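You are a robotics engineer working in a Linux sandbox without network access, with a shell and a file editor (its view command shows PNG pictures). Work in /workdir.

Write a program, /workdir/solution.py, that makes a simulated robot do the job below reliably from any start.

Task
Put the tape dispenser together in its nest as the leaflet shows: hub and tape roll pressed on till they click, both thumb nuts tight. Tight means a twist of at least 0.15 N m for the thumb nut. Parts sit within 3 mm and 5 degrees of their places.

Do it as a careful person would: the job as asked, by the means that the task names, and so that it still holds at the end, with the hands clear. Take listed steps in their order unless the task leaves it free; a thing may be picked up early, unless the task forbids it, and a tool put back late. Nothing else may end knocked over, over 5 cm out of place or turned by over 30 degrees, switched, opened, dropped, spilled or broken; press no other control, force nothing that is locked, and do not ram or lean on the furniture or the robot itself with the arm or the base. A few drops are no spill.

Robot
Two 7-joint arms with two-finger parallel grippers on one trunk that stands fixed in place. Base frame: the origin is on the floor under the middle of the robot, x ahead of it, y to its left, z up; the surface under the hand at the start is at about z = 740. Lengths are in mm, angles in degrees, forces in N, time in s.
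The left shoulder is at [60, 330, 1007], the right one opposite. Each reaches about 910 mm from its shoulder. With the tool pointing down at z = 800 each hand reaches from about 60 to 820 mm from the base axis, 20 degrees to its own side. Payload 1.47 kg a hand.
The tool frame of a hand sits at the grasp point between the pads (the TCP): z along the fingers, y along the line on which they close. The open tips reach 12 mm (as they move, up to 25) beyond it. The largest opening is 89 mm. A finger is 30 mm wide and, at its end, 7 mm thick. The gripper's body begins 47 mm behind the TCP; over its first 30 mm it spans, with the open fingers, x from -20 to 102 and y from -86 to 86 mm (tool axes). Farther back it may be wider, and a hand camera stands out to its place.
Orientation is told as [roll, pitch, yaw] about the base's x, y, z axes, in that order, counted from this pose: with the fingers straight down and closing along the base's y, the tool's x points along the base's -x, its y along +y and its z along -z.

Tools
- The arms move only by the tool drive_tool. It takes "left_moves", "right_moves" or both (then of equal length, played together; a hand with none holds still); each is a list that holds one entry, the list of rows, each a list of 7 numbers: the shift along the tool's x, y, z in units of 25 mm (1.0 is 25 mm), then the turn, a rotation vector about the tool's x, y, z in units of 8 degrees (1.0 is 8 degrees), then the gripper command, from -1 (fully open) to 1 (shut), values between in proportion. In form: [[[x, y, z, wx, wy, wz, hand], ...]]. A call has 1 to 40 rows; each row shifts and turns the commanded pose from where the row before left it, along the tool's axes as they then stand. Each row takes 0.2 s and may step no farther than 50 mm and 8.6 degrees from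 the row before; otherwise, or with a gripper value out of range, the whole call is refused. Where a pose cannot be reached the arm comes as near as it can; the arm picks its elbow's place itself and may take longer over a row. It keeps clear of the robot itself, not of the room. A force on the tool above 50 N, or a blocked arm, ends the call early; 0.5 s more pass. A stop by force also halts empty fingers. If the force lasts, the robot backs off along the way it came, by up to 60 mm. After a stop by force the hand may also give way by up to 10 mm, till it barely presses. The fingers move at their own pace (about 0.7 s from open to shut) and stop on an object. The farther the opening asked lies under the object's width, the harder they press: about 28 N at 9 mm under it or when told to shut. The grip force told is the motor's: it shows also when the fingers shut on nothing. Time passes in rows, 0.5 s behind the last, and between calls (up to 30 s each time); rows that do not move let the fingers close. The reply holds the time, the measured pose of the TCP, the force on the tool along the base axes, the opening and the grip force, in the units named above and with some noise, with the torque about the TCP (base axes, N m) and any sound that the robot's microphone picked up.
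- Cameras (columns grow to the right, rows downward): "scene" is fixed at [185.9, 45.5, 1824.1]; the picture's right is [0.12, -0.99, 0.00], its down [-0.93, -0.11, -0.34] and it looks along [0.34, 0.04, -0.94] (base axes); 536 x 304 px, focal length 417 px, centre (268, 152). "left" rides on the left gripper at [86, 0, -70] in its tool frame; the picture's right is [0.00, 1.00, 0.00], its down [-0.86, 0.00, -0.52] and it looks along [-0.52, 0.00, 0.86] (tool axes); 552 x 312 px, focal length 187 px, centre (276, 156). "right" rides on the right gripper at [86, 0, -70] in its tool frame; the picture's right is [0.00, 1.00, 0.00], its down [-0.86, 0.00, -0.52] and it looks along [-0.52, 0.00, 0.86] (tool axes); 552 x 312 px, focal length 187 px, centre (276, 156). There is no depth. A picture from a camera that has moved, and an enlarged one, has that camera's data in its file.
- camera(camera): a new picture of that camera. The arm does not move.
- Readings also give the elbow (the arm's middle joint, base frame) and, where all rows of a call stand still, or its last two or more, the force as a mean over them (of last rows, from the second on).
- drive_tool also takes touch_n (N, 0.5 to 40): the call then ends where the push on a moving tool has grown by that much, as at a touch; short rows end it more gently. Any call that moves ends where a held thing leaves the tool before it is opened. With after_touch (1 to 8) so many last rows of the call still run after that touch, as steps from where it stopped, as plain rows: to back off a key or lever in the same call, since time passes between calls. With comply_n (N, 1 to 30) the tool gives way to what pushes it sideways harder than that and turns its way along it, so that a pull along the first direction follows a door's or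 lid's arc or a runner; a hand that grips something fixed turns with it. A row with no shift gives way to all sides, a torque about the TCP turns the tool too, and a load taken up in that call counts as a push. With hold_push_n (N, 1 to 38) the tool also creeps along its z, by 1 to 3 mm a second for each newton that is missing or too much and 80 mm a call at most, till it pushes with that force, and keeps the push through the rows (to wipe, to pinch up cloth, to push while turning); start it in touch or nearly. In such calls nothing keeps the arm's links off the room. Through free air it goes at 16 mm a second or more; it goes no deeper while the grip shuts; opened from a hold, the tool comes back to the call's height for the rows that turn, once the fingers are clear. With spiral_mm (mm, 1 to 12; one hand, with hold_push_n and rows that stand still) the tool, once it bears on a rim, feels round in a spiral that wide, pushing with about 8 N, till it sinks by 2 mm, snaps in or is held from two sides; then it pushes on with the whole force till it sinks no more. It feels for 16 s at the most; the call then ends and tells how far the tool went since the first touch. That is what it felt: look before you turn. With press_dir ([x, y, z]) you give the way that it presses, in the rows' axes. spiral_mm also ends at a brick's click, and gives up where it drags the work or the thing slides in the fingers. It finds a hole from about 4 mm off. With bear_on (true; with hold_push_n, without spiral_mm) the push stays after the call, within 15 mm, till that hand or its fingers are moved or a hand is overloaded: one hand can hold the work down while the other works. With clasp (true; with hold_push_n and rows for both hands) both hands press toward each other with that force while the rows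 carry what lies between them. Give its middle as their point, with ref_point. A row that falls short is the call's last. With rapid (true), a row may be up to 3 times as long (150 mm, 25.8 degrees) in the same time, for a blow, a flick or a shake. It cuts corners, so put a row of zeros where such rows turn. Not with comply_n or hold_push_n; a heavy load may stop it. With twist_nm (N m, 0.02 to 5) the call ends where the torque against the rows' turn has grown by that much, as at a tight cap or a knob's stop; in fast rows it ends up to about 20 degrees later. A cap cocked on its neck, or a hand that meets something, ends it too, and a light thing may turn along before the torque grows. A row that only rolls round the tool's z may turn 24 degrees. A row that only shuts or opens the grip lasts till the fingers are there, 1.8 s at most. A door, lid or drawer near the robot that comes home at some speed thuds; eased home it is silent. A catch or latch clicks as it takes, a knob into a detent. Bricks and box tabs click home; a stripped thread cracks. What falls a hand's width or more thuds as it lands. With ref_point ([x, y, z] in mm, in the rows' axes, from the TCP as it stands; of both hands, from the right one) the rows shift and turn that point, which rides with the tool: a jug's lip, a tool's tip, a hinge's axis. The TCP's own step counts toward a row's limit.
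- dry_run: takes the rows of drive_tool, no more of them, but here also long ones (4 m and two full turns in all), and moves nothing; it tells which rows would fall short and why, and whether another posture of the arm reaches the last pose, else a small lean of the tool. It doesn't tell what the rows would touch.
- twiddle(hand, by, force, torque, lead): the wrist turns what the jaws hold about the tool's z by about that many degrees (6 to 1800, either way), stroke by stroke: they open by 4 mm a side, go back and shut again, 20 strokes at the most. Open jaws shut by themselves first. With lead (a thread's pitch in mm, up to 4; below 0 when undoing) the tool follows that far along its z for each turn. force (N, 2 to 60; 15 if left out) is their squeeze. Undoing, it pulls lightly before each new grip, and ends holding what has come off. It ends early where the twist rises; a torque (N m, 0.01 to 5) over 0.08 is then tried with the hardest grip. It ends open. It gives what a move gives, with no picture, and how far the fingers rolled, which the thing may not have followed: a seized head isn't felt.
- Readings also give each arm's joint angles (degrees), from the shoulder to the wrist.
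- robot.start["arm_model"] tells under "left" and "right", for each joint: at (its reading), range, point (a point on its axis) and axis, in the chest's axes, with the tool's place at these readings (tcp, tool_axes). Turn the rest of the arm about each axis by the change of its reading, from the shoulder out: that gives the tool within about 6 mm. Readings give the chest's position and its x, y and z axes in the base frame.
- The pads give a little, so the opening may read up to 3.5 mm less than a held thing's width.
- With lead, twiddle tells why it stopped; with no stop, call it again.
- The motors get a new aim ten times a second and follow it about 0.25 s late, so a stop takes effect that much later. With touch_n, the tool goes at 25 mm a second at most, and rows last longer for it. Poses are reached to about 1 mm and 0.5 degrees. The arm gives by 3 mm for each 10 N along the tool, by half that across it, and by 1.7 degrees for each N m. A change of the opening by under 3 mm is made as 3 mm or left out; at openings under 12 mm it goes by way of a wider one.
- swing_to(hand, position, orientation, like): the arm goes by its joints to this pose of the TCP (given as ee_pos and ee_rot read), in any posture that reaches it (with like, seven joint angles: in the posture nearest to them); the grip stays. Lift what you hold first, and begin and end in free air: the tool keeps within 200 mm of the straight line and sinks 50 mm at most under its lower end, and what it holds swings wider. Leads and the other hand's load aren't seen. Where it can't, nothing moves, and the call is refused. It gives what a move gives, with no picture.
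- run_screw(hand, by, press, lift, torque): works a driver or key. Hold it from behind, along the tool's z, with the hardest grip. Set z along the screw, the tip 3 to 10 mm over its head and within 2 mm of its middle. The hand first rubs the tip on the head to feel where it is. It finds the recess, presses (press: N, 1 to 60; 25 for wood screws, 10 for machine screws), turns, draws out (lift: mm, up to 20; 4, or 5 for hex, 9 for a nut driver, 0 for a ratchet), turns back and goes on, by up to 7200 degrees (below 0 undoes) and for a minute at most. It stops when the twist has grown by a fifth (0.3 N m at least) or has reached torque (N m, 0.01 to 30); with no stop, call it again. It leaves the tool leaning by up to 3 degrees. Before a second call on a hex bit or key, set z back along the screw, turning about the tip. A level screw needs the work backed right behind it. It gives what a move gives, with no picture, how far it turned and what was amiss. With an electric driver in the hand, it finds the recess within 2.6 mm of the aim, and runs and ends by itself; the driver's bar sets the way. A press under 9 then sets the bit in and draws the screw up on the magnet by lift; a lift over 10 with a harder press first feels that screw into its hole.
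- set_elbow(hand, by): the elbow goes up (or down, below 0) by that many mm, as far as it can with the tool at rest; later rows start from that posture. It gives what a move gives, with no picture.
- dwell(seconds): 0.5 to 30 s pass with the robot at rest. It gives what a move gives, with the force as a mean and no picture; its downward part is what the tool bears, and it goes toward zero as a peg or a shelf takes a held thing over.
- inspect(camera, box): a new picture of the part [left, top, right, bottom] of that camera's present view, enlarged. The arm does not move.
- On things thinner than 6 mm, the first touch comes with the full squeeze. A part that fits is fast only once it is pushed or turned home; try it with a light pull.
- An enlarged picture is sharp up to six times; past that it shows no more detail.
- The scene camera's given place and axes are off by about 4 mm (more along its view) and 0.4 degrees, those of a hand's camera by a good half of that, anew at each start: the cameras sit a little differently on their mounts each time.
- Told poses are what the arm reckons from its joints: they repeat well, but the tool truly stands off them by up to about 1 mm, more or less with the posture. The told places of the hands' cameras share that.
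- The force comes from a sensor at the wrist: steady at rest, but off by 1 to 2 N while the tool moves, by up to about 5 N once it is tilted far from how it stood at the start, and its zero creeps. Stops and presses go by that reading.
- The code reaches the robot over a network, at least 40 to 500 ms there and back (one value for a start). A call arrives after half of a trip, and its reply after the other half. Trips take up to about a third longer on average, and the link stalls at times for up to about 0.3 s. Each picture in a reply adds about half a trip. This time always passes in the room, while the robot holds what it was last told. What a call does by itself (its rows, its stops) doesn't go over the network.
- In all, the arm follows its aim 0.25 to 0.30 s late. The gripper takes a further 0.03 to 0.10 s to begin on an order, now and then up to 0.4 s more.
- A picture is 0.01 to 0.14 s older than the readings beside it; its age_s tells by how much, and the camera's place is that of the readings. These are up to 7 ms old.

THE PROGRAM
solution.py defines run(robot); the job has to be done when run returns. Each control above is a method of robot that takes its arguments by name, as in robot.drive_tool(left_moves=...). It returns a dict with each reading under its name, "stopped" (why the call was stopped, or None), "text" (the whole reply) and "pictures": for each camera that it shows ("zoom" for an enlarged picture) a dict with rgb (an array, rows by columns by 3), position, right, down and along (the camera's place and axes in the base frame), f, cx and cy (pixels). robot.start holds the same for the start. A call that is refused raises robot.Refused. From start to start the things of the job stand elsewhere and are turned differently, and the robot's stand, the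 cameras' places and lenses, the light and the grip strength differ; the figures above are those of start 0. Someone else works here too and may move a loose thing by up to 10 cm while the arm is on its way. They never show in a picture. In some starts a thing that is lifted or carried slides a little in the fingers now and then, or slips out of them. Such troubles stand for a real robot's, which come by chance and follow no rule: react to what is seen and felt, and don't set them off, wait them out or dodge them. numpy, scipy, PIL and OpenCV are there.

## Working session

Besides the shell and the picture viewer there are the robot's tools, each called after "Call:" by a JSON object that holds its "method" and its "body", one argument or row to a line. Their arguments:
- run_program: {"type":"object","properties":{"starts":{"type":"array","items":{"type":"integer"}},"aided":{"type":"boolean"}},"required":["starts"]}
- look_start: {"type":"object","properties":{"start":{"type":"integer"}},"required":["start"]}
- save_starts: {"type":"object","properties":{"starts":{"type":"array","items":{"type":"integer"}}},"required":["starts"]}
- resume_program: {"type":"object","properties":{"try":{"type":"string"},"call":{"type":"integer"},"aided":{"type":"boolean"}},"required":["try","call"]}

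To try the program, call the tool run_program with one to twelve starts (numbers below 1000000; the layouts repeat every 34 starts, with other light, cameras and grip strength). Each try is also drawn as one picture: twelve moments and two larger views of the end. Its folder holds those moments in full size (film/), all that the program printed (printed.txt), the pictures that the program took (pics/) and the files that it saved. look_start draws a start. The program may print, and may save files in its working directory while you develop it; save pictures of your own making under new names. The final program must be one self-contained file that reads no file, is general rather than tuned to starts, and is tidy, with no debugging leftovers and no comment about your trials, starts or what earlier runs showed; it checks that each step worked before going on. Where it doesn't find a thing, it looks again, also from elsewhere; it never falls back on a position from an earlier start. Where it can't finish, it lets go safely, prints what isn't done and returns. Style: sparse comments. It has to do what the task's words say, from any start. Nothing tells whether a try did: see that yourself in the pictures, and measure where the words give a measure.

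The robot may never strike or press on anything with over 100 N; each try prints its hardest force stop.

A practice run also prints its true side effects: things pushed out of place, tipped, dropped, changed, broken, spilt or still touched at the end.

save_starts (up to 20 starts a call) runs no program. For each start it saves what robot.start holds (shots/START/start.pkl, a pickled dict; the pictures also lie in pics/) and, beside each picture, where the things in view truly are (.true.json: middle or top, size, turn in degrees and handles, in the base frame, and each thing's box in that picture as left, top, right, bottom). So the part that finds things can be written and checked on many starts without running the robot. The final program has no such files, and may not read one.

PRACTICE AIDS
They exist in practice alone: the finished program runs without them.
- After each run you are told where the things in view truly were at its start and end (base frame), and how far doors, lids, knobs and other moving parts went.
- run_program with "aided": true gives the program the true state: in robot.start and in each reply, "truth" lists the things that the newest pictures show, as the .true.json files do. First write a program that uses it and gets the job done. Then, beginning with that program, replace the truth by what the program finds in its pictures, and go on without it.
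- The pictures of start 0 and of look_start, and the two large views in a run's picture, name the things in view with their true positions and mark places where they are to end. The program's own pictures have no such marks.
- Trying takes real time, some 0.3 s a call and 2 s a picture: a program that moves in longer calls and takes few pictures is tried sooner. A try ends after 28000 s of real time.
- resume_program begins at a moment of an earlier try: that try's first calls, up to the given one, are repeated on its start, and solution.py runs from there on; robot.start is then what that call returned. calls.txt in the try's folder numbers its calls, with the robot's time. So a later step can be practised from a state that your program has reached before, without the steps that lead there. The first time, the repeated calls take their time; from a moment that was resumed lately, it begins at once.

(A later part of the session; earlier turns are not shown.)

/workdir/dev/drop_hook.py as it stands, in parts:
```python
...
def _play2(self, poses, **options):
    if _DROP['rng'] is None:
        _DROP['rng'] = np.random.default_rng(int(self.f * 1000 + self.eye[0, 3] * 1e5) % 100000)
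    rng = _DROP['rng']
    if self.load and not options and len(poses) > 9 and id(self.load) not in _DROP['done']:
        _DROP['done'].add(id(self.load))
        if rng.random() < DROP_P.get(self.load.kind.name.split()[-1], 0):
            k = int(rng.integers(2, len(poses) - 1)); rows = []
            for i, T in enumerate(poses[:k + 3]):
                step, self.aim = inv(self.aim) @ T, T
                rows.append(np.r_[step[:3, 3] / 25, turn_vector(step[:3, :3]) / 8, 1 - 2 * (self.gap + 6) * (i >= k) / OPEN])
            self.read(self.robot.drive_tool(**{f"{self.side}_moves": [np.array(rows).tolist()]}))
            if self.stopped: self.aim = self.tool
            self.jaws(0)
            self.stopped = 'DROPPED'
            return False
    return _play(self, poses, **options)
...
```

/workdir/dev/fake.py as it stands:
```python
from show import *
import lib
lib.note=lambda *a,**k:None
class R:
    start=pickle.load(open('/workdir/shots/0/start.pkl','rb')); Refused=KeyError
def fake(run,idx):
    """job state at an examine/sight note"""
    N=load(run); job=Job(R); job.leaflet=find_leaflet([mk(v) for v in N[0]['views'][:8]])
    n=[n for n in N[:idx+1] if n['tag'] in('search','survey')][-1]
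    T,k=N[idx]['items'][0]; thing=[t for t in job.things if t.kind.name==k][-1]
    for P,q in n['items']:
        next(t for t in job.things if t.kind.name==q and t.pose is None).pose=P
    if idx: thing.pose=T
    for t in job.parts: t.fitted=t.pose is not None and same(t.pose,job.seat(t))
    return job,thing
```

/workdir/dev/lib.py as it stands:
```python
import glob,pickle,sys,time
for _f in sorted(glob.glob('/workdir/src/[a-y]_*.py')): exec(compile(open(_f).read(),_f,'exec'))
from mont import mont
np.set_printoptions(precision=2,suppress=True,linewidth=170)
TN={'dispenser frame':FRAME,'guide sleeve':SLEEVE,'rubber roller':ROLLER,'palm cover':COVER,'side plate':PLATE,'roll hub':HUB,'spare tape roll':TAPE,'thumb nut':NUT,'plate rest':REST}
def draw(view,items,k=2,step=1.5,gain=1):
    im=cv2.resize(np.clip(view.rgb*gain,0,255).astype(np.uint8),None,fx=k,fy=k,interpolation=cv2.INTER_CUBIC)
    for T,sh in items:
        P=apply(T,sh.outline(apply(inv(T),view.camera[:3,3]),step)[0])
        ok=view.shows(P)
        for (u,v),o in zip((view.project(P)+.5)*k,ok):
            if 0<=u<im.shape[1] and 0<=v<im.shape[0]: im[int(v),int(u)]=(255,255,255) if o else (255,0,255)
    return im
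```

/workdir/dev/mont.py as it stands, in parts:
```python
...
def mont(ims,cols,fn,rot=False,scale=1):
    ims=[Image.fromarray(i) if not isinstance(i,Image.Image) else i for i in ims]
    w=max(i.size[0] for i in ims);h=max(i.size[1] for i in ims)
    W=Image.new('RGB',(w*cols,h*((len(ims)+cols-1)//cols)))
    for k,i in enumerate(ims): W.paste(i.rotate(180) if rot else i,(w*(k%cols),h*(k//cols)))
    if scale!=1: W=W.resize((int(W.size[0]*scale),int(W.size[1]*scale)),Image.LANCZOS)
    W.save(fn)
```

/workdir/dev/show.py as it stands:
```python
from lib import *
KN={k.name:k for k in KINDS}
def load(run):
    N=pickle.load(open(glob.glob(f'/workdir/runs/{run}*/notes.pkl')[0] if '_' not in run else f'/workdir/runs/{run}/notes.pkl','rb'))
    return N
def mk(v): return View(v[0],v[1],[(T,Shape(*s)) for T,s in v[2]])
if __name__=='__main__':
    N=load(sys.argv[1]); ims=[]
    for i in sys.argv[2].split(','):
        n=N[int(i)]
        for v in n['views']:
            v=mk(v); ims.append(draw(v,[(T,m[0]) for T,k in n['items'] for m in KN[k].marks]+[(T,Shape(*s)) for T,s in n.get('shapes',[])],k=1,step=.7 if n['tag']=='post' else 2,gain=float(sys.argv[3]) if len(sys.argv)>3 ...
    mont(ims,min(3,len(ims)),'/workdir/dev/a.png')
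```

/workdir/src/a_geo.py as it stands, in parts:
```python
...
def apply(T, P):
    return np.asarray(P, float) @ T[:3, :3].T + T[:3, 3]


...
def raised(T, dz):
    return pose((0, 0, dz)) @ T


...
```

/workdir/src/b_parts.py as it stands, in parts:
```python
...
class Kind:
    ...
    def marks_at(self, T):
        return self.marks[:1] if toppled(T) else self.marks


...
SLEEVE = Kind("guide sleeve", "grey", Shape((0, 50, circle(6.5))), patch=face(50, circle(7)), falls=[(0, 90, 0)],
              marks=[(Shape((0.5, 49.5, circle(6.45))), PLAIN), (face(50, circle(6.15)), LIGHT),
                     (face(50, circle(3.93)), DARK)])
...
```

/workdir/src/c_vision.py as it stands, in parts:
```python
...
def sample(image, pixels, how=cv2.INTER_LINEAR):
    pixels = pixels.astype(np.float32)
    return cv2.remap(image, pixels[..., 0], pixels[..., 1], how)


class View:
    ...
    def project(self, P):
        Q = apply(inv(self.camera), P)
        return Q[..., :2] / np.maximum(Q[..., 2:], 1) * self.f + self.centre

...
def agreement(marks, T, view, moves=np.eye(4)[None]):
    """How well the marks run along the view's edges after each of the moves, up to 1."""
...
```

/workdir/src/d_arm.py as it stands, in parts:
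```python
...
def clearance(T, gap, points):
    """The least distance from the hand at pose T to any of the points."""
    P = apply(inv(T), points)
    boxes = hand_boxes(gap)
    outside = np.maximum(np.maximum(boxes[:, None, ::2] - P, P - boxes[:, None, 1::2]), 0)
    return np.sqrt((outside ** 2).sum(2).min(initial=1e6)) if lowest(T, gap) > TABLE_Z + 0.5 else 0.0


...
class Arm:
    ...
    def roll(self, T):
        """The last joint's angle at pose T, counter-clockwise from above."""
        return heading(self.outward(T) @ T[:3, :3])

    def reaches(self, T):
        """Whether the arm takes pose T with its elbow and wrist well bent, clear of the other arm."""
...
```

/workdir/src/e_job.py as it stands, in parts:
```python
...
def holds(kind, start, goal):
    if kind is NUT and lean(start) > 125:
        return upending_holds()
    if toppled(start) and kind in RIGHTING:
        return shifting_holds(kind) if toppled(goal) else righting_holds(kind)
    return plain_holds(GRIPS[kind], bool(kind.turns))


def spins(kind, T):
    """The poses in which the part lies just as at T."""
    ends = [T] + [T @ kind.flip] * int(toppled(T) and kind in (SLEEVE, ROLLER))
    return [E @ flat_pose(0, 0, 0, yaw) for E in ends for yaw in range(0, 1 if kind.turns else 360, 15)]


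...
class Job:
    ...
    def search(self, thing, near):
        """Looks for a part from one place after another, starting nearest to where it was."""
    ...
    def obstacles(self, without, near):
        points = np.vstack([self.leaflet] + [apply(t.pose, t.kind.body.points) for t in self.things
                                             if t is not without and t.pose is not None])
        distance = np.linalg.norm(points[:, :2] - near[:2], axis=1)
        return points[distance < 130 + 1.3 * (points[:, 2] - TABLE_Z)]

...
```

Call:
{"method": "run_program", "body": {
  "starts": [60,61,62,63,64,65,66,67],
  "aided": true
}}

```text
start 60: the program ran to its end; ended at 1248 s after 698 calls; force stops 20, the hardest at 90 N; side effects: td roll is still touched; td hub is still touched; picture: runs/023_start60/film.png
truly, at the start (base frame, mm): dispenser frame middle [524.0, 278.0, 776.0], turned 170.0 degrees; guide sleeve middle [684.0, 124.0, 765.0], turned 44.0 degrees; rubber roller middle [764.0, 238.0, 765.0], turned 38.0 degrees; palm cover middle [713.0, 58.0, 765.0], turned 150.0 degrees; side plate middle [628.0, -242.0, 746.0], turned 33.0 degrees; roll hub middle [423.0, -182.0, 759.0], turned 141.0 degrees; spare tape roll middle [417.0, 32.0, 764.0], turned -178.0 degrees; thumb nut middle [799.0, -321.0, 746.0], turned 1.0 degrees; thumb nut middle [702.0, -362.0, 746.0], turned -89.0 degrees
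truly, at the end (base frame, mm): dispenser frame middle [523.0, 7.0, 793.0], turned -130.0 degrees; rubber roller middle [761.0, -320.0, 754.0], turned 90.0 degrees; palm cover middle [713.0, 58.0, 765.0], turned 150.0 degrees; side plate middle [628.0, -242.0, 746.0], turned 33.0 degrees; roll hub middle [507.0, -10.0, 777.0], turned 128.0 degrees; spare tape roll middle [505.0, -10.0, 783.0], turned 125.0 degrees; thumb nut middle [799.0, -321.0, 746.0], turned 1.0 degrees; thumb nut middle [702.0, -362.0, 746.0], turned -89.0 degrees; plate rest middle [710.0, -130.0, 747.0], turned -90.0 degrees; dispenser leaflet middle [903.0, 7.0, 873.0], turned -92.0 degrees
The right arm is not parked: the right arm fell short.
The right arm is not parked: the right arm fell short.
The right arm is not parked: the right arm fell short.
The right arm is not parked: the right arm was stopped: stopped in row 5 (right hand): the force on the tool passed its limit at 90 N (the readings are from after the stop); the commanded pose is now the measured one.
The right arm is not parked: the right arm was stopped: stopped in row 5 (right hand): the force on the tool passed its limit at 73 N (the readings are from after the stop); the commanded pose is now the measured one.
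The right arm is not parked: the right arm was stopped: stopped in row 5 (right hand): the force on the tool passed its limit at 60 N (the readings are from after the stop); the commanded pose is now the measured one.
Not done: guide sleeve, rubber roller, palm cover, side plate, thumb nut, thumb nut.

start 61: the program ran to its end; ended at 1207 s after 795 calls; force stops 0; side effects: none; picture: runs/023_start61/film.png
truly, at the start (base frame, mm): dispenser frame middle [500.0, 329.0, 776.0], turned 79.0 degrees; guide sleeve middle [766.0, 360.0, 765.0], turned 14.0 degrees; rubber roller middle [810.0, -13.0, 765.0], turned -29.0 degrees; palm cover middle [747.0, 268.0, 765.0], turned -116.0 degrees; side plate middle [589.0, -27.0, 755.0], turned -153.0 degrees; roll hub middle [522.0, -260.0, 759.0], turned 117.0 degrees; spare tape roll middle [711.0, -297.0, 764.0], turned 171.0 degrees; thumb nut middle [813.0, -188.0, 746.0], turned 174.0 degrees; thumb nut middle [685.0, -151.0, 746.0], turned -165.0 degrees
truly, at the end (base frame, mm): dispenser frame middle [643.0, 91.0, 788.0], turned -89.0 degrees; guide sleeve middle [690.0, 252.0, 765.0], turned 30.0 degrees; rubber roller middle [606.0, 142.0, 783.0], turned 124.0 degrees; palm cover middle [810.0, 162.0, 757.0], turned -118.0 degrees; side plate middle [643.0, 131.0, 816.0], turned -89.0 degrees; roll hub middle [640.0, 65.0, 777.0], turned 147.0 degrees; spare tape roll middle [640.0, 65.0, 784.0], turned -108.0 degrees; thumb nut middle [402.0, 49.0, 746.0], turned 172.0 degrees; thumb nut middle [606.0, 142.0, 824.0], turned 9.0 degrees
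Not done: guide sleeve, palm cover, thumb nut.

start 62: the program ran to its end; ended at 1525 s after 825 calls; force stops 0; side effects: none; picture: runs/023_start62/film.png
truly, at the start (base frame, mm): dispenser frame middle [419.0, 342.0, 776.0], turned 12.0 degrees; guide sleeve middle [760.0, -11.0, 765.0], turned -106.0 degrees; rubber roller middle [476.0, 111.0, 765.0], turned 13.0 degrees; palm cover middle [580.0, 113.0, 765.0], turned 173.0 degrees; side plate middle [648.0, -185.0, 756.0], turned 36.0 degrees; roll hub middle [488.0, -178.0, 759.0], turned -50.0 degrees; spare tape roll middle [557.0, -399.0, 764.0], turned -30.0 degrees; thumb nut middle [427.0, -16.0, 746.0], turned -107.0 degrees; thumb nut middle [792.0, -231.0, 746.0], turned -54.0 degrees; plate rest middle [620.0, -232.0, 747.0], turned -105.0 degrees
truly, at the end (base frame, mm): dispenser frame middle [593.0, -9.0, 788.0], turned -90.0 degrees; guide sleeve middle [774.0, -101.0, 746.0], turned 132.0 degrees; rubber roller middle [556.0, 43.0, 783.0], turned -2.0 degrees; palm cover middle [629.0, -35.0, 783.0], turned -89.0 degrees; side plate middle [593.0, 31.0, 816.0], turned -90.0 degrees; roll hub middle [590.0, -35.0, 777.0], turned -50.0 degrees; spare tape roll middle [590.0, -35.0, 784.0], turned 1.0 degrees; thumb nut middle [597.0, -10.0, 769.0], turned -6.0 degrees; thumb nut middle [556.0, 43.0, 824.0], turned -130.0 degrees; plate rest middle [620.0, -233.0, 747.0], turned -105.0 degrees
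Not done: guide sleeve, thumb nut.

start 63: the program ran to its end; ended at 1648 s after 949 calls; force stops 0; side effects: none; picture: runs/023_start63/film.png
truly, at the start (base frame, mm): dispenser frame middle [410.0, 295.0, 776.0], turned 47.0 degrees; guide sleeve middle [530.0, 151.0, 765.0], turned 37.0 degrees; rubber roller middle [709.0, 205.0, 765.0], turned 92.0 degrees; palm cover middle [462.0, 81.0, 765.0], turned -12.0 degrees; side plate middle [586.0, 63.0, 758.0], turned 76.0 degrees; roll hub middle [742.0, -1.0, 759.0], turned -30.0 degrees; spare tape roll middle [364.0, -308.0, 764.0], turned -162.0 degrees; thumb nut middle [443.0, -95.0, 746.0], turned -62.0 degrees; thumb nut middle [697.0, -425.0, 746.0], turned 97.0 degrees; plate rest middle [710.0, -130.0, 747.0], turned -90.0 degrees
truly, at the end (base frame, mm): dispenser frame middle [593.0, 42.0, 788.0], turned -90.0 degrees; rubber roller middle [557.0, 94.0, 783.0], turned -116.0 degrees; palm cover middle [629.0, 15.0, 783.0], turned -88.0 degrees; side plate middle [593.0, 82.0, 816.0], turned -89.0 degrees; roll hub middle [590.0, 16.0, 777.0], turned -14.0 degrees; spare tape roll middle [590.0, 16.0, 784.0], turned -131.0 degrees; thumb nut middle [463.0, 2.0, 752.0], turned -180.0 degrees; thumb nut middle [182.0, -8.0, 752.0], turned 4.0 degrees
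Not done: thumb nut, thumb nut.

start 64: the program ran to its end; ended at 447 s after 286 calls; force stops 0; side effects: none; picture: runs/023_start64/film.png
truly, at the start (base frame, mm): dispenser frame middle [688.0, 294.0, 776.0], turned -78.0 degrees; guide sleeve middle [734.0, 166.0, 765.0], turned 138.0 degrees; rubber roller middle [486.0, 367.0, 765.0], turned -17.0 degrees; palm cover middle [789.0, 129.0, 765.0], turned -80.0 degrees; side plate middle [726.0, -296.0, 746.0], turned 117.0 degrees; roll hub middle [621.0, -63.0, 759.0], turned 120.0 degrees; spare tape roll middle [577.0, -229.0, 764.0], turned 153.0 degrees; thumb nut middle [692.0, -195.0, 746.0], turned 96.0 degrees; thumb nut middle [523.0, -40.0, 746.0], turned 54.0 degrees
truly, at the end (base frame, mm): dispenser frame middle [646.0, 106.0, 793.0], turned -86.0 degrees; guide sleeve middle [734.0, 166.0, 765.0], turned 138.0 degrees; rubber roller middle [486.0, 367.0, 765.0], turned -17.0 degrees; palm cover middle [789.0, 129.0, 765.0], turned -80.0 degrees; side plate middle [726.0, -296.0, 746.0], turned 117.0 degrees; roll hub middle [638.0, 63.0, 779.0], turned 120.0 degrees; spare tape roll middle [577.0, -229.0, 764.0], turned 153.0 degrees; thumb nut middle [692.0, -195.0, 746.0], turned 96.0 degrees; thumb nut middle [523.0, -40.0, 746.0], turned 54.0 degrees
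Stopped: the hub has not clicked.
Not done: hub, tape roll, guide sleeve, rubber roller, palm cover, side plate, thumb nut, thumb nut.

start 65: the program ran to its end; ended at 1071 s after 701 calls; force stops 0; side effects: none; picture: runs/023_start65/film.png
truly, at the start (base frame, mm): dispenser frame middle [449.0, 333.0, 776.0], turned 148.0 degrees; guide sleeve middle [721.0, 360.0, 765.0], turned -38.0 degrees; rubber roller middle [662.0, 354.0, 765.0], turned 168.0 degrees; palm cover middle [689.0, 479.0, 765.0], turned 8.0 degrees; side plate middle [729.0, -40.0, 759.0], turned -3.0 degrees; roll hub middle [525.0, -121.0, 759.0], turned -43.0 degrees; spare tape roll middle [486.0, -272.0, 764.0], turned -142.0 degrees; thumb nut middle [868.0, -117.0, 746.0], turned 37.0 degrees; thumb nut middle [660.0, -136.0, 746.0], turned -118.0 degrees; plate rest middle [721.0, -25.0, 747.0], turned -110.0 degrees
truly, at the end (base frame, mm): dispenser frame middle [593.0, 142.0, 788.0], turned -90.0 degrees; guide sleeve middle [545.0, 170.0, 783.0], turned 18.0 degrees; rubber roller middle [557.0, 194.0, 783.0], turned 83.0 degrees; palm cover middle [631.0, 115.0, 783.0], turned -88.0 degrees; side plate middle [594.0, 182.0, 816.0], turned -90.0 degrees; roll hub middle [590.0, 116.0, 777.0], turned -28.0 degrees; spare tape roll middle [590.0, 116.0, 784.0], turned -112.0 degrees; thumb nut middle [868.0, -117.0, 746.0], turned 37.0 degrees; thumb nut middle [557.0, 194.0, 824.0], turned 164.0 degrees
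Not done: thumb nut.

start 66: the program ran to its end; ended at 1247 s after 778 calls; force stops 0; side effects: none; picture: runs/023_start66/film.png
truly, at the start (base frame, mm): dispenser frame middle [415.0, 78.0, 776.0], turned -78.0 degrees; guide sleeve middle [676.0, 228.0, 765.0], turned 167.0 degrees; rubber roller middle [707.0, 136.0, 765.0], turned 141.0 degrees; palm cover middle [595.0, 215.0, 765.0], turned -139.0 degrees; side plate middle [698.0, -167.0, 756.0], turned -82.0 degrees; roll hub middle [741.0, -364.0, 759.0], turned -84.0 degrees; spare tape roll middle [381.0, -110.0, 764.0], turned -82.0 degrees; thumb nut middle [373.0, -207.0, 746.0], turned -61.0 degrees; thumb nut middle [659.0, -419.0, 746.0], turned -37.0 degrees
truly, at the end (base frame, mm): dispenser frame middle [593.0, -9.0, 788.0], turned -90.0 degrees; guide sleeve middle [675.0, 229.0, 765.0], turned 174.0 degrees; rubber roller middle [557.0, 44.0, 783.0], turned -175.0 degrees; palm cover middle [630.0, -36.0, 783.0], turned -88.0 degrees; side plate middle [594.0, 31.0, 816.0], turned -90.0 degrees; roll hub middle [590.0, -35.0, 777.0], turned -70.0 degrees; spare tape roll middle [590.0, -35.0, 784.0], turned -66.0 degrees; thumb nut middle [631.0, 8.0, 825.0], turned -104.0 degrees; thumb nut middle [557.0, 44.0, 824.0], turned 103.0 degrees
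Not done: guide sleeve.

start 67: the program ran to its end; ended at 1286 s after 701 calls; force stops 0; side effects: none; picture: runs/023_start67/film.png
truly, at the start (base frame, mm): dispenser frame middle [511.0, 402.0, 776.0], turned -68.0 degrees; guide sleeve middle [475.0, 117.0, 765.0], turned 44.0 degrees; rubber roller middle [738.0, 81.0, 765.0], turned 86.0 degrees; palm cover middle [724.0, 284.0, 765.0], turned 37.0 degrees; side plate middle [363.0, -245.0, 746.0], turned 89.0 degrees; roll hub middle [594.0, -117.0, 759.0], turned -128.0 degrees; spare tape roll middle [727.0, -265.0, 764.0], turned -21.0 degrees; thumb nut middle [498.0, -151.0, 746.0], turned -77.0 degrees; thumb nut middle [423.0, -25.0, 746.0], turned 160.0 degrees
truly, at the end (base frame, mm): dispenser frame middle [593.0, 42.0, 788.0], turned -90.0 degrees; guide sleeve middle [545.0, 70.0, 783.0], turned 43.0 degrees; rubber roller middle [558.0, 94.0, 783.0], turned -20.0 degrees; palm cover middle [632.0, 15.0, 783.0], turned -86.0 degrees; side plate middle [594.0, 82.0, 816.0], turned -90.0 degrees; roll hub middle [590.0, 16.0, 777.0], turned -93.0 degrees; spare tape roll middle [590.0, 16.0, 784.0], turned 7.0 degrees; thumb nut middle [557.0, 94.0, 824.0], turned 3.0 degrees; thumb nut middle [602.0, 34.0, 770.0], turned 107.0 degrees
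Not done: thumb nut.
```

```bash
cd /workdir && cat > dev/s.sh <<'EOF'
#!/bin/sh
python /workdir/dev/sum.py "$@" | sed -E 's/(<thud>)? ![a-z]* arm was stopped: DROPPED!/!/g; s/\?{6,}/?+/g' | cut -c1-900
EOF
chmod +x dev/s.sh; dev/s.sh 023
```

```text
023:60  FRAMEl. HUBr. ROLLr. SLEEVEl!?{0.58 z763} SLEEVE*l10?{0.57 z763} SLEEVE*l10?{0.58 z762} SLEEVE*l20 !fingers met something at guide sleeve!?{0.58 z763} SLEEVE*l20?{0.58 z762} SLEEVE*l20?{0.58 z763} SLEEVE*l20?{0.58 z763} SLEEVE*l10?{0.58 z762} !no hand can take guide sleeve!?{0.59 z763} SLEEVE*l10 ###Lost: the guide sleeve could not be taken ROLLERl10!????{0.85 z754} ROLLER*l126 ROLLER*r55 ROLLERr....@[z-0 p-5 m0.8]..@[z-0 p-7 m0.8]..@ !rubber roller does not go on! !right arm fell short![z-1 p9 m0.9] !right arm fell short![z-8 p-4 m0.0][z-15 p-18 m0.2] !right arm fell short![z1 p1 m0.1][z-15 p-19 m0.2] !right arm fell short![z-1 p-0 m0.1][z-19 p-14 m0.3] !right arm fell short![z-6 p10 m0.1][z-19 p-13 m0.3] !right arm fell short! ###Lost: the right arm fell short[z-1 p4 m0.1][z-12 p-21 m0.2] COVERl !right arm fell short![z1 p0 m0.1][z-20 p-10 m0.3] !right arm fell short![z1 p1 m0.
023:61  FRAMEl!?{0.85 z740} FRAMEl. HUBr. ROLLr!?{0.00 z740}{0.98 z740} ROLLr. SLEEVEl10!?{0.14 z740}{0.27 z740}?+ ###Lost: the guide sleeve was not found ROLLER*r28!??{0.89 z754} ROLLER*r55 ROLLERl.[conf0.58] COVERl!?{0.00 z740}???{0.89 z758} !no hand can take palm cover!??{0.88 z758} !no hand can take palm cover!??{0.88 z758} !no hand can take palm cover!??{0.89 z758} !no hand can take palm cover!??{0.89 z758} !no hand can take palm cover!??{0.88 z758} !no hand can take palm cover!??{0.88 z758} !no hand can take palm cover!??{0.89 z758} !no hand can take palm cover!??{0.89 z758} !no hand can take palm cover! ###Lost: no hand can take the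 palm cover PLATEl!?{0.84 z749} PLATEl. NUTr10 NUT*l117!?{0.84 z740} NUTl NUT*l117 NUT*r27 NUTl..@ NUTr20!?{0.74 z740} NUTr20 NUT*r125 NUT*r27?{0.82 z740} NUTl !no hand can take thumb nut!?{0.80 z740} NUTl NUT*l117 NUT*r55 NUTl ###Lost: the thumb nut co
023:62  FRAMEl. HUBr. ROLLr. SLEEVEr20!????{0.53 z741} !no hand can take guide sleeve!?{0.12 z740}??{0.61 z734} !no hand can take guide sleeve!?{0.16 z740}???{0.60 z723} !no hand can take guide sleeve!?{0.14 z740}??{0.57 z739} !no hand can take guide sleeve!?{0.15 z752}??{0.49 z740}?{0.00 z771}?{0.48 z746}{0.38 z758}?{0.33 z797}{0.44 z746}?{0.30 z740}{0.39 z746}{0.12 z750}??{0.16 z768}?{0.47 z746}{0.43 z746}{0.28 z773}???? ###Lost: the guide sleeve was not found ROLLERr. COVERr!??{0.80 z758} COVER*l90 COVER*l35 COVERl !held thing left tool!??{0.82 z759} COVER*l90 COVER*l35[z-1 p3 m0.9] COVERl[z2 p-0 m0.9]. PLATEr PLATEr!?{0.96 z740} PLATEr. NUTr10!?{0.82 z740} NUTr10 NUT*r125[z0 p4 m0.8] NUT*l55?{0.87 z740} NUTl. NUTl!?{0.20 z752}????{0.42 z769}?{0.45 z740}?{0.14 z740}{0.18 z752}????{0.34 z752}?{0.50 z752}?{0.10 z763}? ###Lost: the thumb nut was not found
023:63  PLATE*l!?{0.94 z752} PLATE*l FRAMEl. HUBr20. ROLLr. SLEEVEl. ROLLERl!?{0.22 z765}?{0.53 z757} ROLLERr??{0.92 z752} ROLLERl. COVERl!???{0.83 z759} COVER*r35 COVERl[z4 p-0 m0.9]. PLATEr.. NUTr!?{0.37 z802}?????{0.26 z818}?{0.23 z764}?????{0.40 z752}{0.47 z764}{0.32 z752}{0.55 z752} !no hand can take thumb nut!?????{0.43 z752}?{0.18 z764}{0.22 z768}{0.33 z752}?{0.44 z752}{0.53 z752} !no hand can take thumb nut!?????{0.40 z764}?{0.22 z767}{0.22 z750}{0.58 z752} !no hand can take thumb nut!?+{0.22 z771}{0.28 z764}{0.30 z752}{0.23 z760}{0.57 z764} !no hand can take thumb nut!?????{0.58 z764} !no hand can take thumb nut!???{0.60 z787} !no hand can take thumb nut!?+{0.10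 z764}{0.50 z752}{0.59 z752} !no hand can take thumb nut!?????{0.41 z764}?{0.33 z752}{0.15 z752}{0.00 z743}?{0.59 z752} !no hand can take thumb nut!?????{0.47 z752}?{0.57 z782} !no hand can take thumb nut! ###Lost: no han
023:64  FRAMEl!?{0.54 z752} HUBr!?{0.86 z760} HUBr.. !hub has not clicked! !hub has not clicked! !hub has not clicked! !hub has not clicked! !hub has not clicked! !hub has not clicked! !hub has not clicked! !hub has not clicked! !hub has not clicked! ###Lost: the hub has not clicked ###Lost: the hub has not clicked
023:65  FRAME*l FRAMEl. HUBr. ROLLr. SLEEVEl!?{0.09 z740}?{0.70 z746} SLEEVE*l35 SLEEVEl. ROLLERl!??{0.89 z754} ROLLER*l55 ROLLERl.. COVERl!??{0.83 z758} COVER*l90 COVER*l35 COVERl. PLATEl!?{0.15 z740}?+{0.81 z808} PLATEl[z0 p-4 m0.6]. NUTr10!?{0.79 z740} NUTl10 NUT*l117 NUT*r27 NUTl. !no hand can take thumb nut!??{0.84 z740} !no hand can take thumb nut!??{0.82 z740} !no hand can take thumb nut!??{0.83 z740} !no hand can take thumb nut!??{0.82 z740} !no hand can take thumb nut!??{0.83 z740} !no hand can take thumb nut!??{0.83 z740} !no hand can take thumb nut!??{0.83 z740} !no hand can take thumb nut!??{0.80 z740} !no hand can take thumb nut!??{0.84 z740} !no hand can take thumb nut! ###Lost: no hand can take the thumb nut
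023:66  FRAMEl[z8 p-0 m0.9]. HUBr. ROLLr!?{0.30 z741}?{0.53 z768} ROLL*l?{0.31 z740}{0.55 z767} ROLL*l?{0.31 z740}{0.57 z768} ROLL*l?{0.34 z740}{0.55 z768} ROLL*l[z-9 p4 m0.6] ROLLr<thud> !held thing left tool!?{0.00 z738}{0.98 z740} ROLLr[z3 p-0 m0.9]. SLEEVEl!?{0.27 z740}?+ ###Lost: the guide sleeve was not found ROLLERl..[conf0.59] COVERl!?{0.00 z740}?{0.78 z758} COVER*l90[z-0 p-3 m0.9] COVER*l35<thud> !held thing left tool!??{0.92 z758} COVER*l35 COVERr. PLATEr!?{0.96 z740} PLATEr !held thing left tool!?{0.88 z747} PLATEr. NUTr!??{0.77 z752} NUT*r55 !held thing left tool!?{0.80 z740} NUTr NUT*r117 NUT*r27 NUT*r63[z-1 p2 m0.9] NUTl. NUTr!?{0.88 z740} NUTr.
023:67  FRAMEl. HUBr. ROLLr. SLEEVEl. ROLLERl10. COVERl!??{0.91 z758} COVER*l90[z2 p-2 m0.9] COVER*l35 COVERl !held thing left tool!??{0.82 z759} COVER*l90 COVER*l35<thud> !held thing left tool!??{0.82 z758} COVER*l35 COVERl !held thing left tool!??{0.81 z759} COVER*r55 COVERr. PLATEr !fingers missed side plate!?{0.96 z740} PLATEr..@ NUTl!?{0.34 z801}{0.78 z740} NUTl NUT*r125[z-1 p2 m0.8] NUT*r55 NUTl. NUTl!?{0.16 z752}?+{0.20 z764}{0.41 z771}??{0.00 z752}?????{0.39 z752} ###Lost: the thumb nut was not found
```

```bash
cd /workdir && python - <<'EOF'
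import re,glob
for f in sorted(glob.glob('runs/0[12]*/log.txt')):
    L=[l for l in open(f) if not l.startswith('  truth')]; n=0
    for i,l in enumerate(L):
        if l.startswith('# plan'): what=' '.join(l.split()[2:5])
        if l.startswith('# closed'): n+=1; g=l.split()[2]; m=re.search(r't=(\S+) (\S+)',L[i-1]); t0=float(m[1]); p0=eval(m[2]); i0=i
        if l.startswith('# TROUBLE') and 'left the tool' in l:
            m=re.search(r'moves=(\d+).*t=(\S+) (\S+)',L[i-1]); p=eval(m[3])
            print(f[5:16],'pick',n,what,'gap',g,'call+%d'%(i-i0-1),'row',re.search(r'row (\d+)',l)[1],'of',m[1],'dt %.1f'%(float(m[2])-t0),'dist %.0f dz %.0f'%(((p[0]-p0[0])**2+(p[1]-p0[1])**2)**.5,p[2]-p0[2]))
EOF
grep -n "" runs/023_start60/log.txt | grep -v "truth \(thumb\|side\|palm\|plate\|dispenser leaf\)" | awk '/plan rubber roller  /{n++} n==2' | grep -v "inspect\|camera=\|# settled\|# nest\|# frame" | sed -n '8,64p' | sed 's/drive_tool //; s/_moves//' | sed -E 's/ \[[^ ]*\] \| / | /; s/^[0-9]*://' | cut -c1-150
```

```text
011_start38 pick 7 side plate 3.84 gap 12.00 call+2 row 6 of 18 dt 3.6 dist 58 dz 101
011_start38 pick 8 side plate 3.87 gap 12.00 call+2 row 11 of 18 dt 4.6 dist 282 dz 100
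019_start40 pick 3 tape roll 7.09 gap 14.10 call+2 row 8 of 14 dt 4.3 dist 137 dz 98
019_start47 pick 5 guide sleeve 5.97 gap 12.50 call+2 row 11 of 13 dt 4.3 dist 242 dz 98
020_start53 pick 12 thumb nut 2.65 gap 22.80 call+2 row 11 of 16 dt 4.5 dist 244 dz 103
023_start62 pick 9 palm cover 8.76 gap 5.10 call+2 row 5 of 23 dt 3.6 dist 4 dz 101
023_start66 pick 5 tape roll 7.09 gap 14.10 call+2 row 8 of 11 dt 4.2 dist 129 dz 100
023_start66 pick 11 palm cover relay gap 3.80 call+2 row 40 of 40 dt 10.1 dist 117 dz 110
023_start66 pick 15 side plate 6.13 gap 30.10 call+2 row 6 of 11 dt 3.7 dist 46 dz 101
023_start66 pick 18 thumb nut relay gap 22.40 call+2 row 6 of 38 dt 3.7 dist 0 dz 100
023_start67 pick 9 palm cover 8.74 gap 5.10 call+2 row 5 of 23 dt 3.7 dist 5 dz 100
023_start67 pick 11 palm cover relay gap 3.50 call+2 row 20 of 29 dt 6.6 dist 95 dz 148
023_start67 pick 13 palm cover 9.72 gap 5.10 call+2 row 5 of 29 dt 3.6 dist 1 dz 100
380 right=2 -> t=683.6 [459.7,-0.7,826.0] [-0.2,-0.1,-134.9] [-0.3,-0.3,-0.3] [0.07,-0.04,0.01] 46.1 | 
381 right=2 -> t=684.9 [459.0,-0.0,822.9] [-0.2,-0.1,-134.9] [-0.2,0.0,-0.3] [0.01,-0.03,0.0] 46.1 | 
382 right=10 touch_n=4.00 -> t=687.7 [459.2,-0.1,792.8] [-0.2,-0.1,-134.9] [-0.1,-0.1,-0.1] [0.03,-0.01,0.01] 46.1 | 
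383 right=1 -> t=689.1 [459.3,-0.2,792.9] [-0.2,-0.1,-134.9] [0.2,-0.4,0.0] [0.05,-0.01,0.01] 28.0 | 
  truth rubber roller (460.0, 0.0, 765.0) tilt 1 yaw 136.0
# closed 28.00 <0.1 0.3 0.0|-0.2 0.1 0.1>
384 right=5 -> t=691.0 [458.9,-0.1,805.4] [-0.2,-0.1,-134.9] [-0.3,-0.1,-0.6] [0.04,-0.04,0.0] 28.0 | 
  truth rubber roller (460.0, 0.0, 778.0) tilt 1 yaw 136.0
385 right=10 -> t=693.8 [556.1,94.0,892.0] [-0.2,0.0,-149.6] [-0.4,-0.2,-0.4] [0.05,-0.05,0.01] 28.0 | 
  truth rubber roller (557.0, 94.0, 864.0) tilt 1 yaw 121.0
# in hand <-0.2 -0.3 0.0|-0.9 0.5 -0.1> 0.85 28.00 @53
387 right=2 -> t=695.5 [557.4,93.6,892.3] [-0.9,-0.9,-150.1] [-0.4,-0.5,-0.5] [0.09,-0.05,0.0] 28.0 | 
  truth rubber roller (558.0, 94.0, 865.0) tilt 1 yaw 121.0
  truth rubber roller (558.0, 94.0, 864.0) tilt 1 yaw 121.0
# in hand <-0.1 0.0 0.0|-0.0 0.0 0.0> 0.85 28.00 @55
390 right=2 -> t=697.7 [557.0,92.8,889.1] [-0.9,-0.9,-150.1] [-0.3,0.1,-0.4] [0.0,-0.03,0.0] 28.0 | 
  truth rubber roller (557.0, 93.0, 861.0) tilt 1 yaw 121.0
391 right=2 -> t=699.0 [557.1,92.9,885.7] [-0.9,-0.9,-150.1] [-0.3,-0.3,-0.3] [0.07,-0.03,0.0] 28.0 | 
  truth rubber roller (557.0, 93.0, 858.0) tilt 1 yaw 121.0
392 right=2 -> t=700.2 [556.5,92.0,882.9] [-0.9,-0.9,-150.1] [-0.4,-0.2,-0.2] [0.06,-0.06,0.0] 28.0 | 
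  truth rubber roller (557.0, 92.0, 855.0) tilt 1 yaw 121.0
393 right=2 -> t=701.4 [556.4,92.1,880.0] [-0.9,-0.9,-150.1] [-0.1,-0.2,-0.4] [0.04,-0.02,0.0] 28.0 | 
  truth rubber roller (557.0, 92.0, 852.0) tilt 1 yaw 121.0
394 right=31 touch_n=4 -> t=704.5 [556.7,93.0,860.7] [-0.9,-0.9,-150.1] [-0.2,-0.1,0.5] [0.01,-0.03,0.0] 28.0 | TOUCH
  truth guide sleeve (554.0, 75.0, 783.0) tilt 1 yaw 86.0
  truth rubber roller (557.0, 93.0, 833.0) tilt 1 yaw 121.0
# down <0.0 0.3 50.1|-0.1 0.3 -0.1> [-0.20 -0.10 0.50]
395 right=23 touch_n=8 -> t=706.4 [556.7,93.1,860.7] [-0.9,-0.9,-150.1] [-0.3,-0.1,0.3] [0.01,-0.04,-0.01] 28.0 | TOUCH
# down <0.1 0.4 50.1|-0.1 0.3 -0.1> [-0.30 -0.10 0.30]
396 right=6 -> t=708.4 [556.0,92.2,885.7] [-0.9,-0.9,-150.1] [-0.5,-0.1,-0.6] [0.04,-0.06,0.0] 28.0 | 
  truth rubber roller (556.0, 92.0, 858.0) tilt 1 yaw 121.0
397 right=2 -> t=709.6 [555.9,91.9,892.8] [-1.1,-0.5,-150.1] [-0.6,0.0,-0.2] [0.02,-0.08,0.0] 28.0 | 
  truth rubber roller (556.0, 92.0, 865.0) tilt 0 yaw 121.0
# in hand <-0.0 -0.0 0.0|0.1 0.1 0.0> 0.84 28.00 @57
400 right=2 -> t=712.0 [555.7,91.8,889.2] [-1.1,-0.5,-150.1] [-0.5,-0.2,-0.5] [0.04,-0.07,0.0] 28.0 | 
  truth rubber roller (556.0, 92.0, 861.0) tilt 0 yaw 121.0
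401 right=2 -> t=713.2 [556.0,92.7,886.1] [-1.1,-0.5,-150.1] [-0.6,-0.3,-0.4] [0.06,-0.08,0.0] 28.0 | 
  truth rubber roller (556.0, 93.0, 858.0) tilt 0 yaw 121.0
402 right=2 -> t=714.5 [556.4,92.4,882.9] [-1.1,-0.5,-150.1] [-0.2,-0.1,-0.2] [0.03,-0.01,0.01] 28.0 | 
  truth rubber roller (557.0, 93.0, 855.0) tilt 1 yaw 121.0
403 right=2 -> t=715.7 [556.4,92.5,879.7] [-1.1,-0.5,-150.1] [-0.6,-0.2,-0.2] [0.04,-0.08,0.01] 28.0 | 
  truth rubber roller (557.0, 93.0, 852.0) tilt 1 yaw 121.0
404 right=31 touch_n=4 -> t=718.9 [556.5,92.7,860.7] [-1.1,-0.5,-150.1] [-0.6,-0.2,0.1] [0.05,-0.08,0.0] 28.0 | TOUCH
  truth guide sleeve (554.0, 75.0, 783.0) tilt 0 yaw 86.0
# down <0.4 0.3 50.1|0.2 -0.2 -0.1> [-0.60 -0.20 0.10]
405 right=23 touch_n=8 -> t=720.7 [556.7,92.9,860.7] [-1.1,-0.5,-150.1] [-0.6,-0.3,0.6] [0.05,-0.07,0.01] 28.0 | TOUCH
  truth spare tape roll (590.0, 15.0, 784.0) tilt 0 yaw 167.0
# down <0.6 0.4 50.1|0.2 -0.2 -0.1> [-0.60 -0.30 0.60]
406 right=10 hold_push_n=8 spiral_mm=4 press_dir=[0.01 0.02 1.00] -> t=738.1 [560.3,94.3,859.6] [-1.2,-0.6,-149.8] [-2.9,-0.7,8.1] [-0.07,0.05,0.01] 2
  truth guide sleeve (554.0, 75.0, 783.0) tilt 0 yaw 85.0
  truth rubber roller (560.0, 94.0, 832.0) tilt 5 yaw 122.0
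  truth roll hub (590.0, 15.0, 777.0) tilt 0 yaw 170.0
# spiral <4.4 -0.1 49.0|0.3 -0.1 0.2> [-2.90 -0.70 8.10]
407 right=6 -> t=740.1 [560.6,91.9,880.4] [-1.1,-0.6,-149.8] [-0.5,-0.2,-0.7] [0.04,-0.07,-0.01] 28.0 | 
  truth guide sleeve (554.0, 74.0, 783.0) tilt 0 yaw 86.0
  truth rubber roller (560.0, 92.0, 853.0) tilt 6 yaw 122.0
408 right=4 -> t=741.8 [560.1,94.8,885.9] [-1.1,-0.7,-149.8] [-0.5,-0.2,-0.6] [0.05,-0.07,0.0] 28.0 | 
```

```bash
cd /workdir && grep -v "truth \(thumb\|side\|palm\|plate\|dispenser leaf\|roll hub\|spare\|guide\)" runs/023_start60/log.txt | grep -v "inspect\|camera=\|# settled\|# nest\|# frame" > /tmp/l.txt; f() { sed 's/drive_tool //; s/_moves//' | sed -E 's/^[0-9]*[-:]//' | cut -c1-260; }; grep -m1 -A14 "does not go on" /tmp/l.txt | f; echo ...; grep -m1 -B7 -A3 "passed its limit" /tmp/l.txt | f; echo ...; grep -m1 -B4 "at 90 N" /tmp/l.txt | f
```

```text
# TROUBLE the rubber roller does not go on 
433 right=5 -> t=813.3 [555.1,91.5,895.7] [-1.1,11.8,-152.4] [-0.4,-0.3,-3.0] [0.19,0.04,0.01] 28.0 [35.6,30.4,6.5,91.1,-6.7,47.1,17.2] | 
  truth dispenser frame (596.0, 43.0, 845.0) tilt 4 yaw -89.0
  truth rubber roller (559.0, 94.0, 868.0) tilt 2 yaw 121.0
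434 right=6 -> t=815.3 [457.5,-2.9,892.1] [-0.5,11.5,-135.3] [-0.1,-0.1,-3.1] [0.14,0.12,-0.01] 28.0 [27.6,6.8,11.5,125.6,0.5,36.4,-6.1] | 
  truth dispenser frame (510.0, -38.0, 842.0) tilt 3 yaw -72.0
  truth rubber roller (461.0, 0.0, 865.0) tilt 1 yaw 138.0
  truth dispenser frame (510.0, -37.0, 842.0) tilt 3 yaw -72.0
  truth rubber roller (461.0, 1.0, 865.0) tilt 1 yaw 138.0
# in hand <0.3 0.1 -0.1|1.2 0.6 0.4> 0.91 28.00 @62
436 right=5 -> t=817.7 [457.5,3.0,823.7] [2.6,12.0,-134.1] [-8.4,1.0,18.6] [-0.67,-0.68,-0.13] 29.3 [31.1,15.0,8.9,128.3,-8.5,24.8,1.1] | 
  truth dispenser frame (516.0, -34.0, 790.0) tilt 14 yaw -75.0
  truth rubber roller (464.0, 6.0, 798.0) tilt 13 yaw 133.0
# TROUBLE the right arm fell short 
437 right=5 -> t=819.6 [458.8,0.5,825.0] [1.6,11.4,-134.4] [-2.2,1.8,5.8] [-0.29,-0.29,-0.01] 29.3 [29.7,14.9,9.9,127.9,-6.4,26.0,-1.0] | 
...
601 right=4 -> t=1098.1 [471.1,10.7,825.4] [-1.7,2.0,-134.9] [-0.3,-0.2,-0.4] [0.02,-0.04,0.0] 27.2 [30.3,21.6,9.3,114.4,-2.3,42.5,-4.5] | 
  truth rubber roller (468.0, 7.0, 833.0) tilt 11 yaw 146.0
602 right=5 -> t=1099.9 [467.2,8.8,878.7] [-1.7,1.4,-134.9] [-0.3,-0.3,-0.2] [0.05,-0.04,0.01] 27.2 [29.8,16.2,10.0,112.1,-1.2,50.7,-5.0] | 
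  truth rubber roller (464.0, 5.0, 887.0) tilt 11 yaw 146.0
  truth rubber roller (465.0, 5.0, 886.0) tilt 11 yaw 146.0
# in hand <-1.2 0.6 -7.3|-0.2 -1.4 -0.1> 0.20 27.20 @116
# in hand <-0.4 -1.9 -15.2|-2.3 15.9 -0.1> 0.53 27.20 @117
604 right=5 -> t=1102.5 [474.5,13.7,808.0] [-3.5,-13.9,-133.6] [-2.5,-1.5,3.8] [0.05,-0.06,0.02] 27.2 [31.5,34.9,9.2,94.0,-3.6,65.8,-4.4] | stopped in row 5 (right hand): the force on the tool passed its limit at 54 N (the readings are from after the stop); th
  truth dispenser frame (513.0, 18.0, 791.0) tilt 18 yaw -93.0
  truth rubber roller (469.0, 7.0, 823.0) tilt 9 yaw 147.0
# TROUBLE the right arm was stopped: stopped in row 5 (right hand): the force on the tool passed its limit at 54 N (the readings are from after the stop); the commanded pose is now the measured one 
...
  truth dispenser frame (513.0, 24.0, 791.0) tilt 18 yaw -94.0
  truth rubber roller (461.0, 1.0, 888.0) tilt 3 yaw 145.0
  truth rubber roller (461.0, 1.0, 888.0) tilt 3 yaw 144.0
# in hand <-0.1 -0.2 0.2|0.1 -0.0 -0.5> 0.90 27.20 @125
637 right=5 -> t=1150.6 [471.1,15.0,807.9] [0.9,-25.7,-137.9] [-1.4,0.0,3.7] [-0.13,0.0,-0.01] 27.2 [34.6,45.0,8.8,77.1,-7.1,84.1,2.3] | stopped in row 5 (right hand): the force on the tool passed its limit at 90 N (the readings are from after the stop); the c
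```

```bash
cd /workdir/dev && cat > t9.py <<'EOF'
from fake import *
def last(run,name,q=.5): return [int(l.split('@')[1]) for l in open(f'/workdir/runs/{run}/log.txt') if l.startswith('# examine '+name) and float(l.split()[4])>q][-1]
job,t=fake('023_start65',last('023_start65','thumb')); k=t.kind; print(t.middle, job.leaflet.min(0), job.leaflet.max(0)); arm=job.arms[1]; pts=job.obstacles(t,t.middle)
for c,g,h in holds(k,t.pose,t.pose):
    print(c,[(int(arm.roll(T@h)),int(arm.reaches(raised(T@h,100))),round(float(clearance(T@h,30,pts)),1)) for T in spins(k,t.pose) if arm.reaches(T@h)])
ims=[]
for run,i in (('023_start65',last('023_start65','thumb')-1),('023_start61',last('023_start61','palm')-1),('023_start61',last('023_start61','guide',.2)),('023_start66',last('023_start66','guide',.2)),('023_start60',last('023_start60','guide')),('023_start62',last('023_start62','guide',.6))):
    n=load(run)[i]; v=mk(n['views'][0]); ims.append(draw(v,[(T,KN[q].marks[0][0]) for T,q in n['items']],k=1,step=1))
    if n['tag']=='examine':
        T=n['items'][0][0]; vs=[mk(v) for v in n['views']]; print(run,i,[agreement(SLEEVE.marks_at(T),T,v) for v in vs],[sample(v.masks['grey'], v.project(apply(T,SLEEVE.patch.points))[None]).mean() for v in vs])
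mont(ims,3,'a.png')
EOF
python t9.py; grep "truth guide" ../runs/023_start60/log.txt | tail -n +4 | head -4;  grep "truth guide" ../runs/023_start62/log.txt | tail -n 3
```

```text
[ 868.31 -117.54  746.  ] [ 820. -120.  752.] [ 996.  432. 1010.]
0 []
10 []
10 []
20 []
20 []
28 []
36 [(-23, 1, 0.0), (0, 1, 0.0), (22, 1, 0.0)]
023_start61 25 [array([0.96]), array([0.87]), array([0.88])] [np.float32(0.05882353), np.float32(0.05882353), np.float32(0.05882353)]
023_start66 40 [array([0.96]), array([0.87]), array([0.89])] [np.float32(0.05882353), np.float32(0.06110696), np.float32(0.05882353)]
023_start60 40 [array([0.65]), array([0.71]), array([0.64])] [np.float32(0.26787972), np.float32(0.6152344), np.float32(0.31403664)]
023_start62 25 [array([0.36]), array([0.38]), array([0.27])] [np.float32(0.9987362), np.float32(0.9481847), np.float32(0.30658317)]
  truth guide sleeve (553.0, 74.0, 783.0) tilt 0 yaw 86.0
  truth guide sleeve (554.0, 75.0, 783.0) tilt 1 yaw 86.0
  truth guide sleeve (554.0, 75.0, 783.0) tilt 0 yaw 86.0
  truth guide sleeve (554.0, 75.0, 783.0) tilt 0 yaw 85.0
  truth guide sleeve (702.0, -22.0, 749.0) tilt 95 yaw -49.0
  truth guide sleeve (771.0, -98.0, 747.0) tilt 90 yaw 131.0
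  truth guide sleeve (774.0, -101.0, 746.0) tilt 90 yaw 132.0
```

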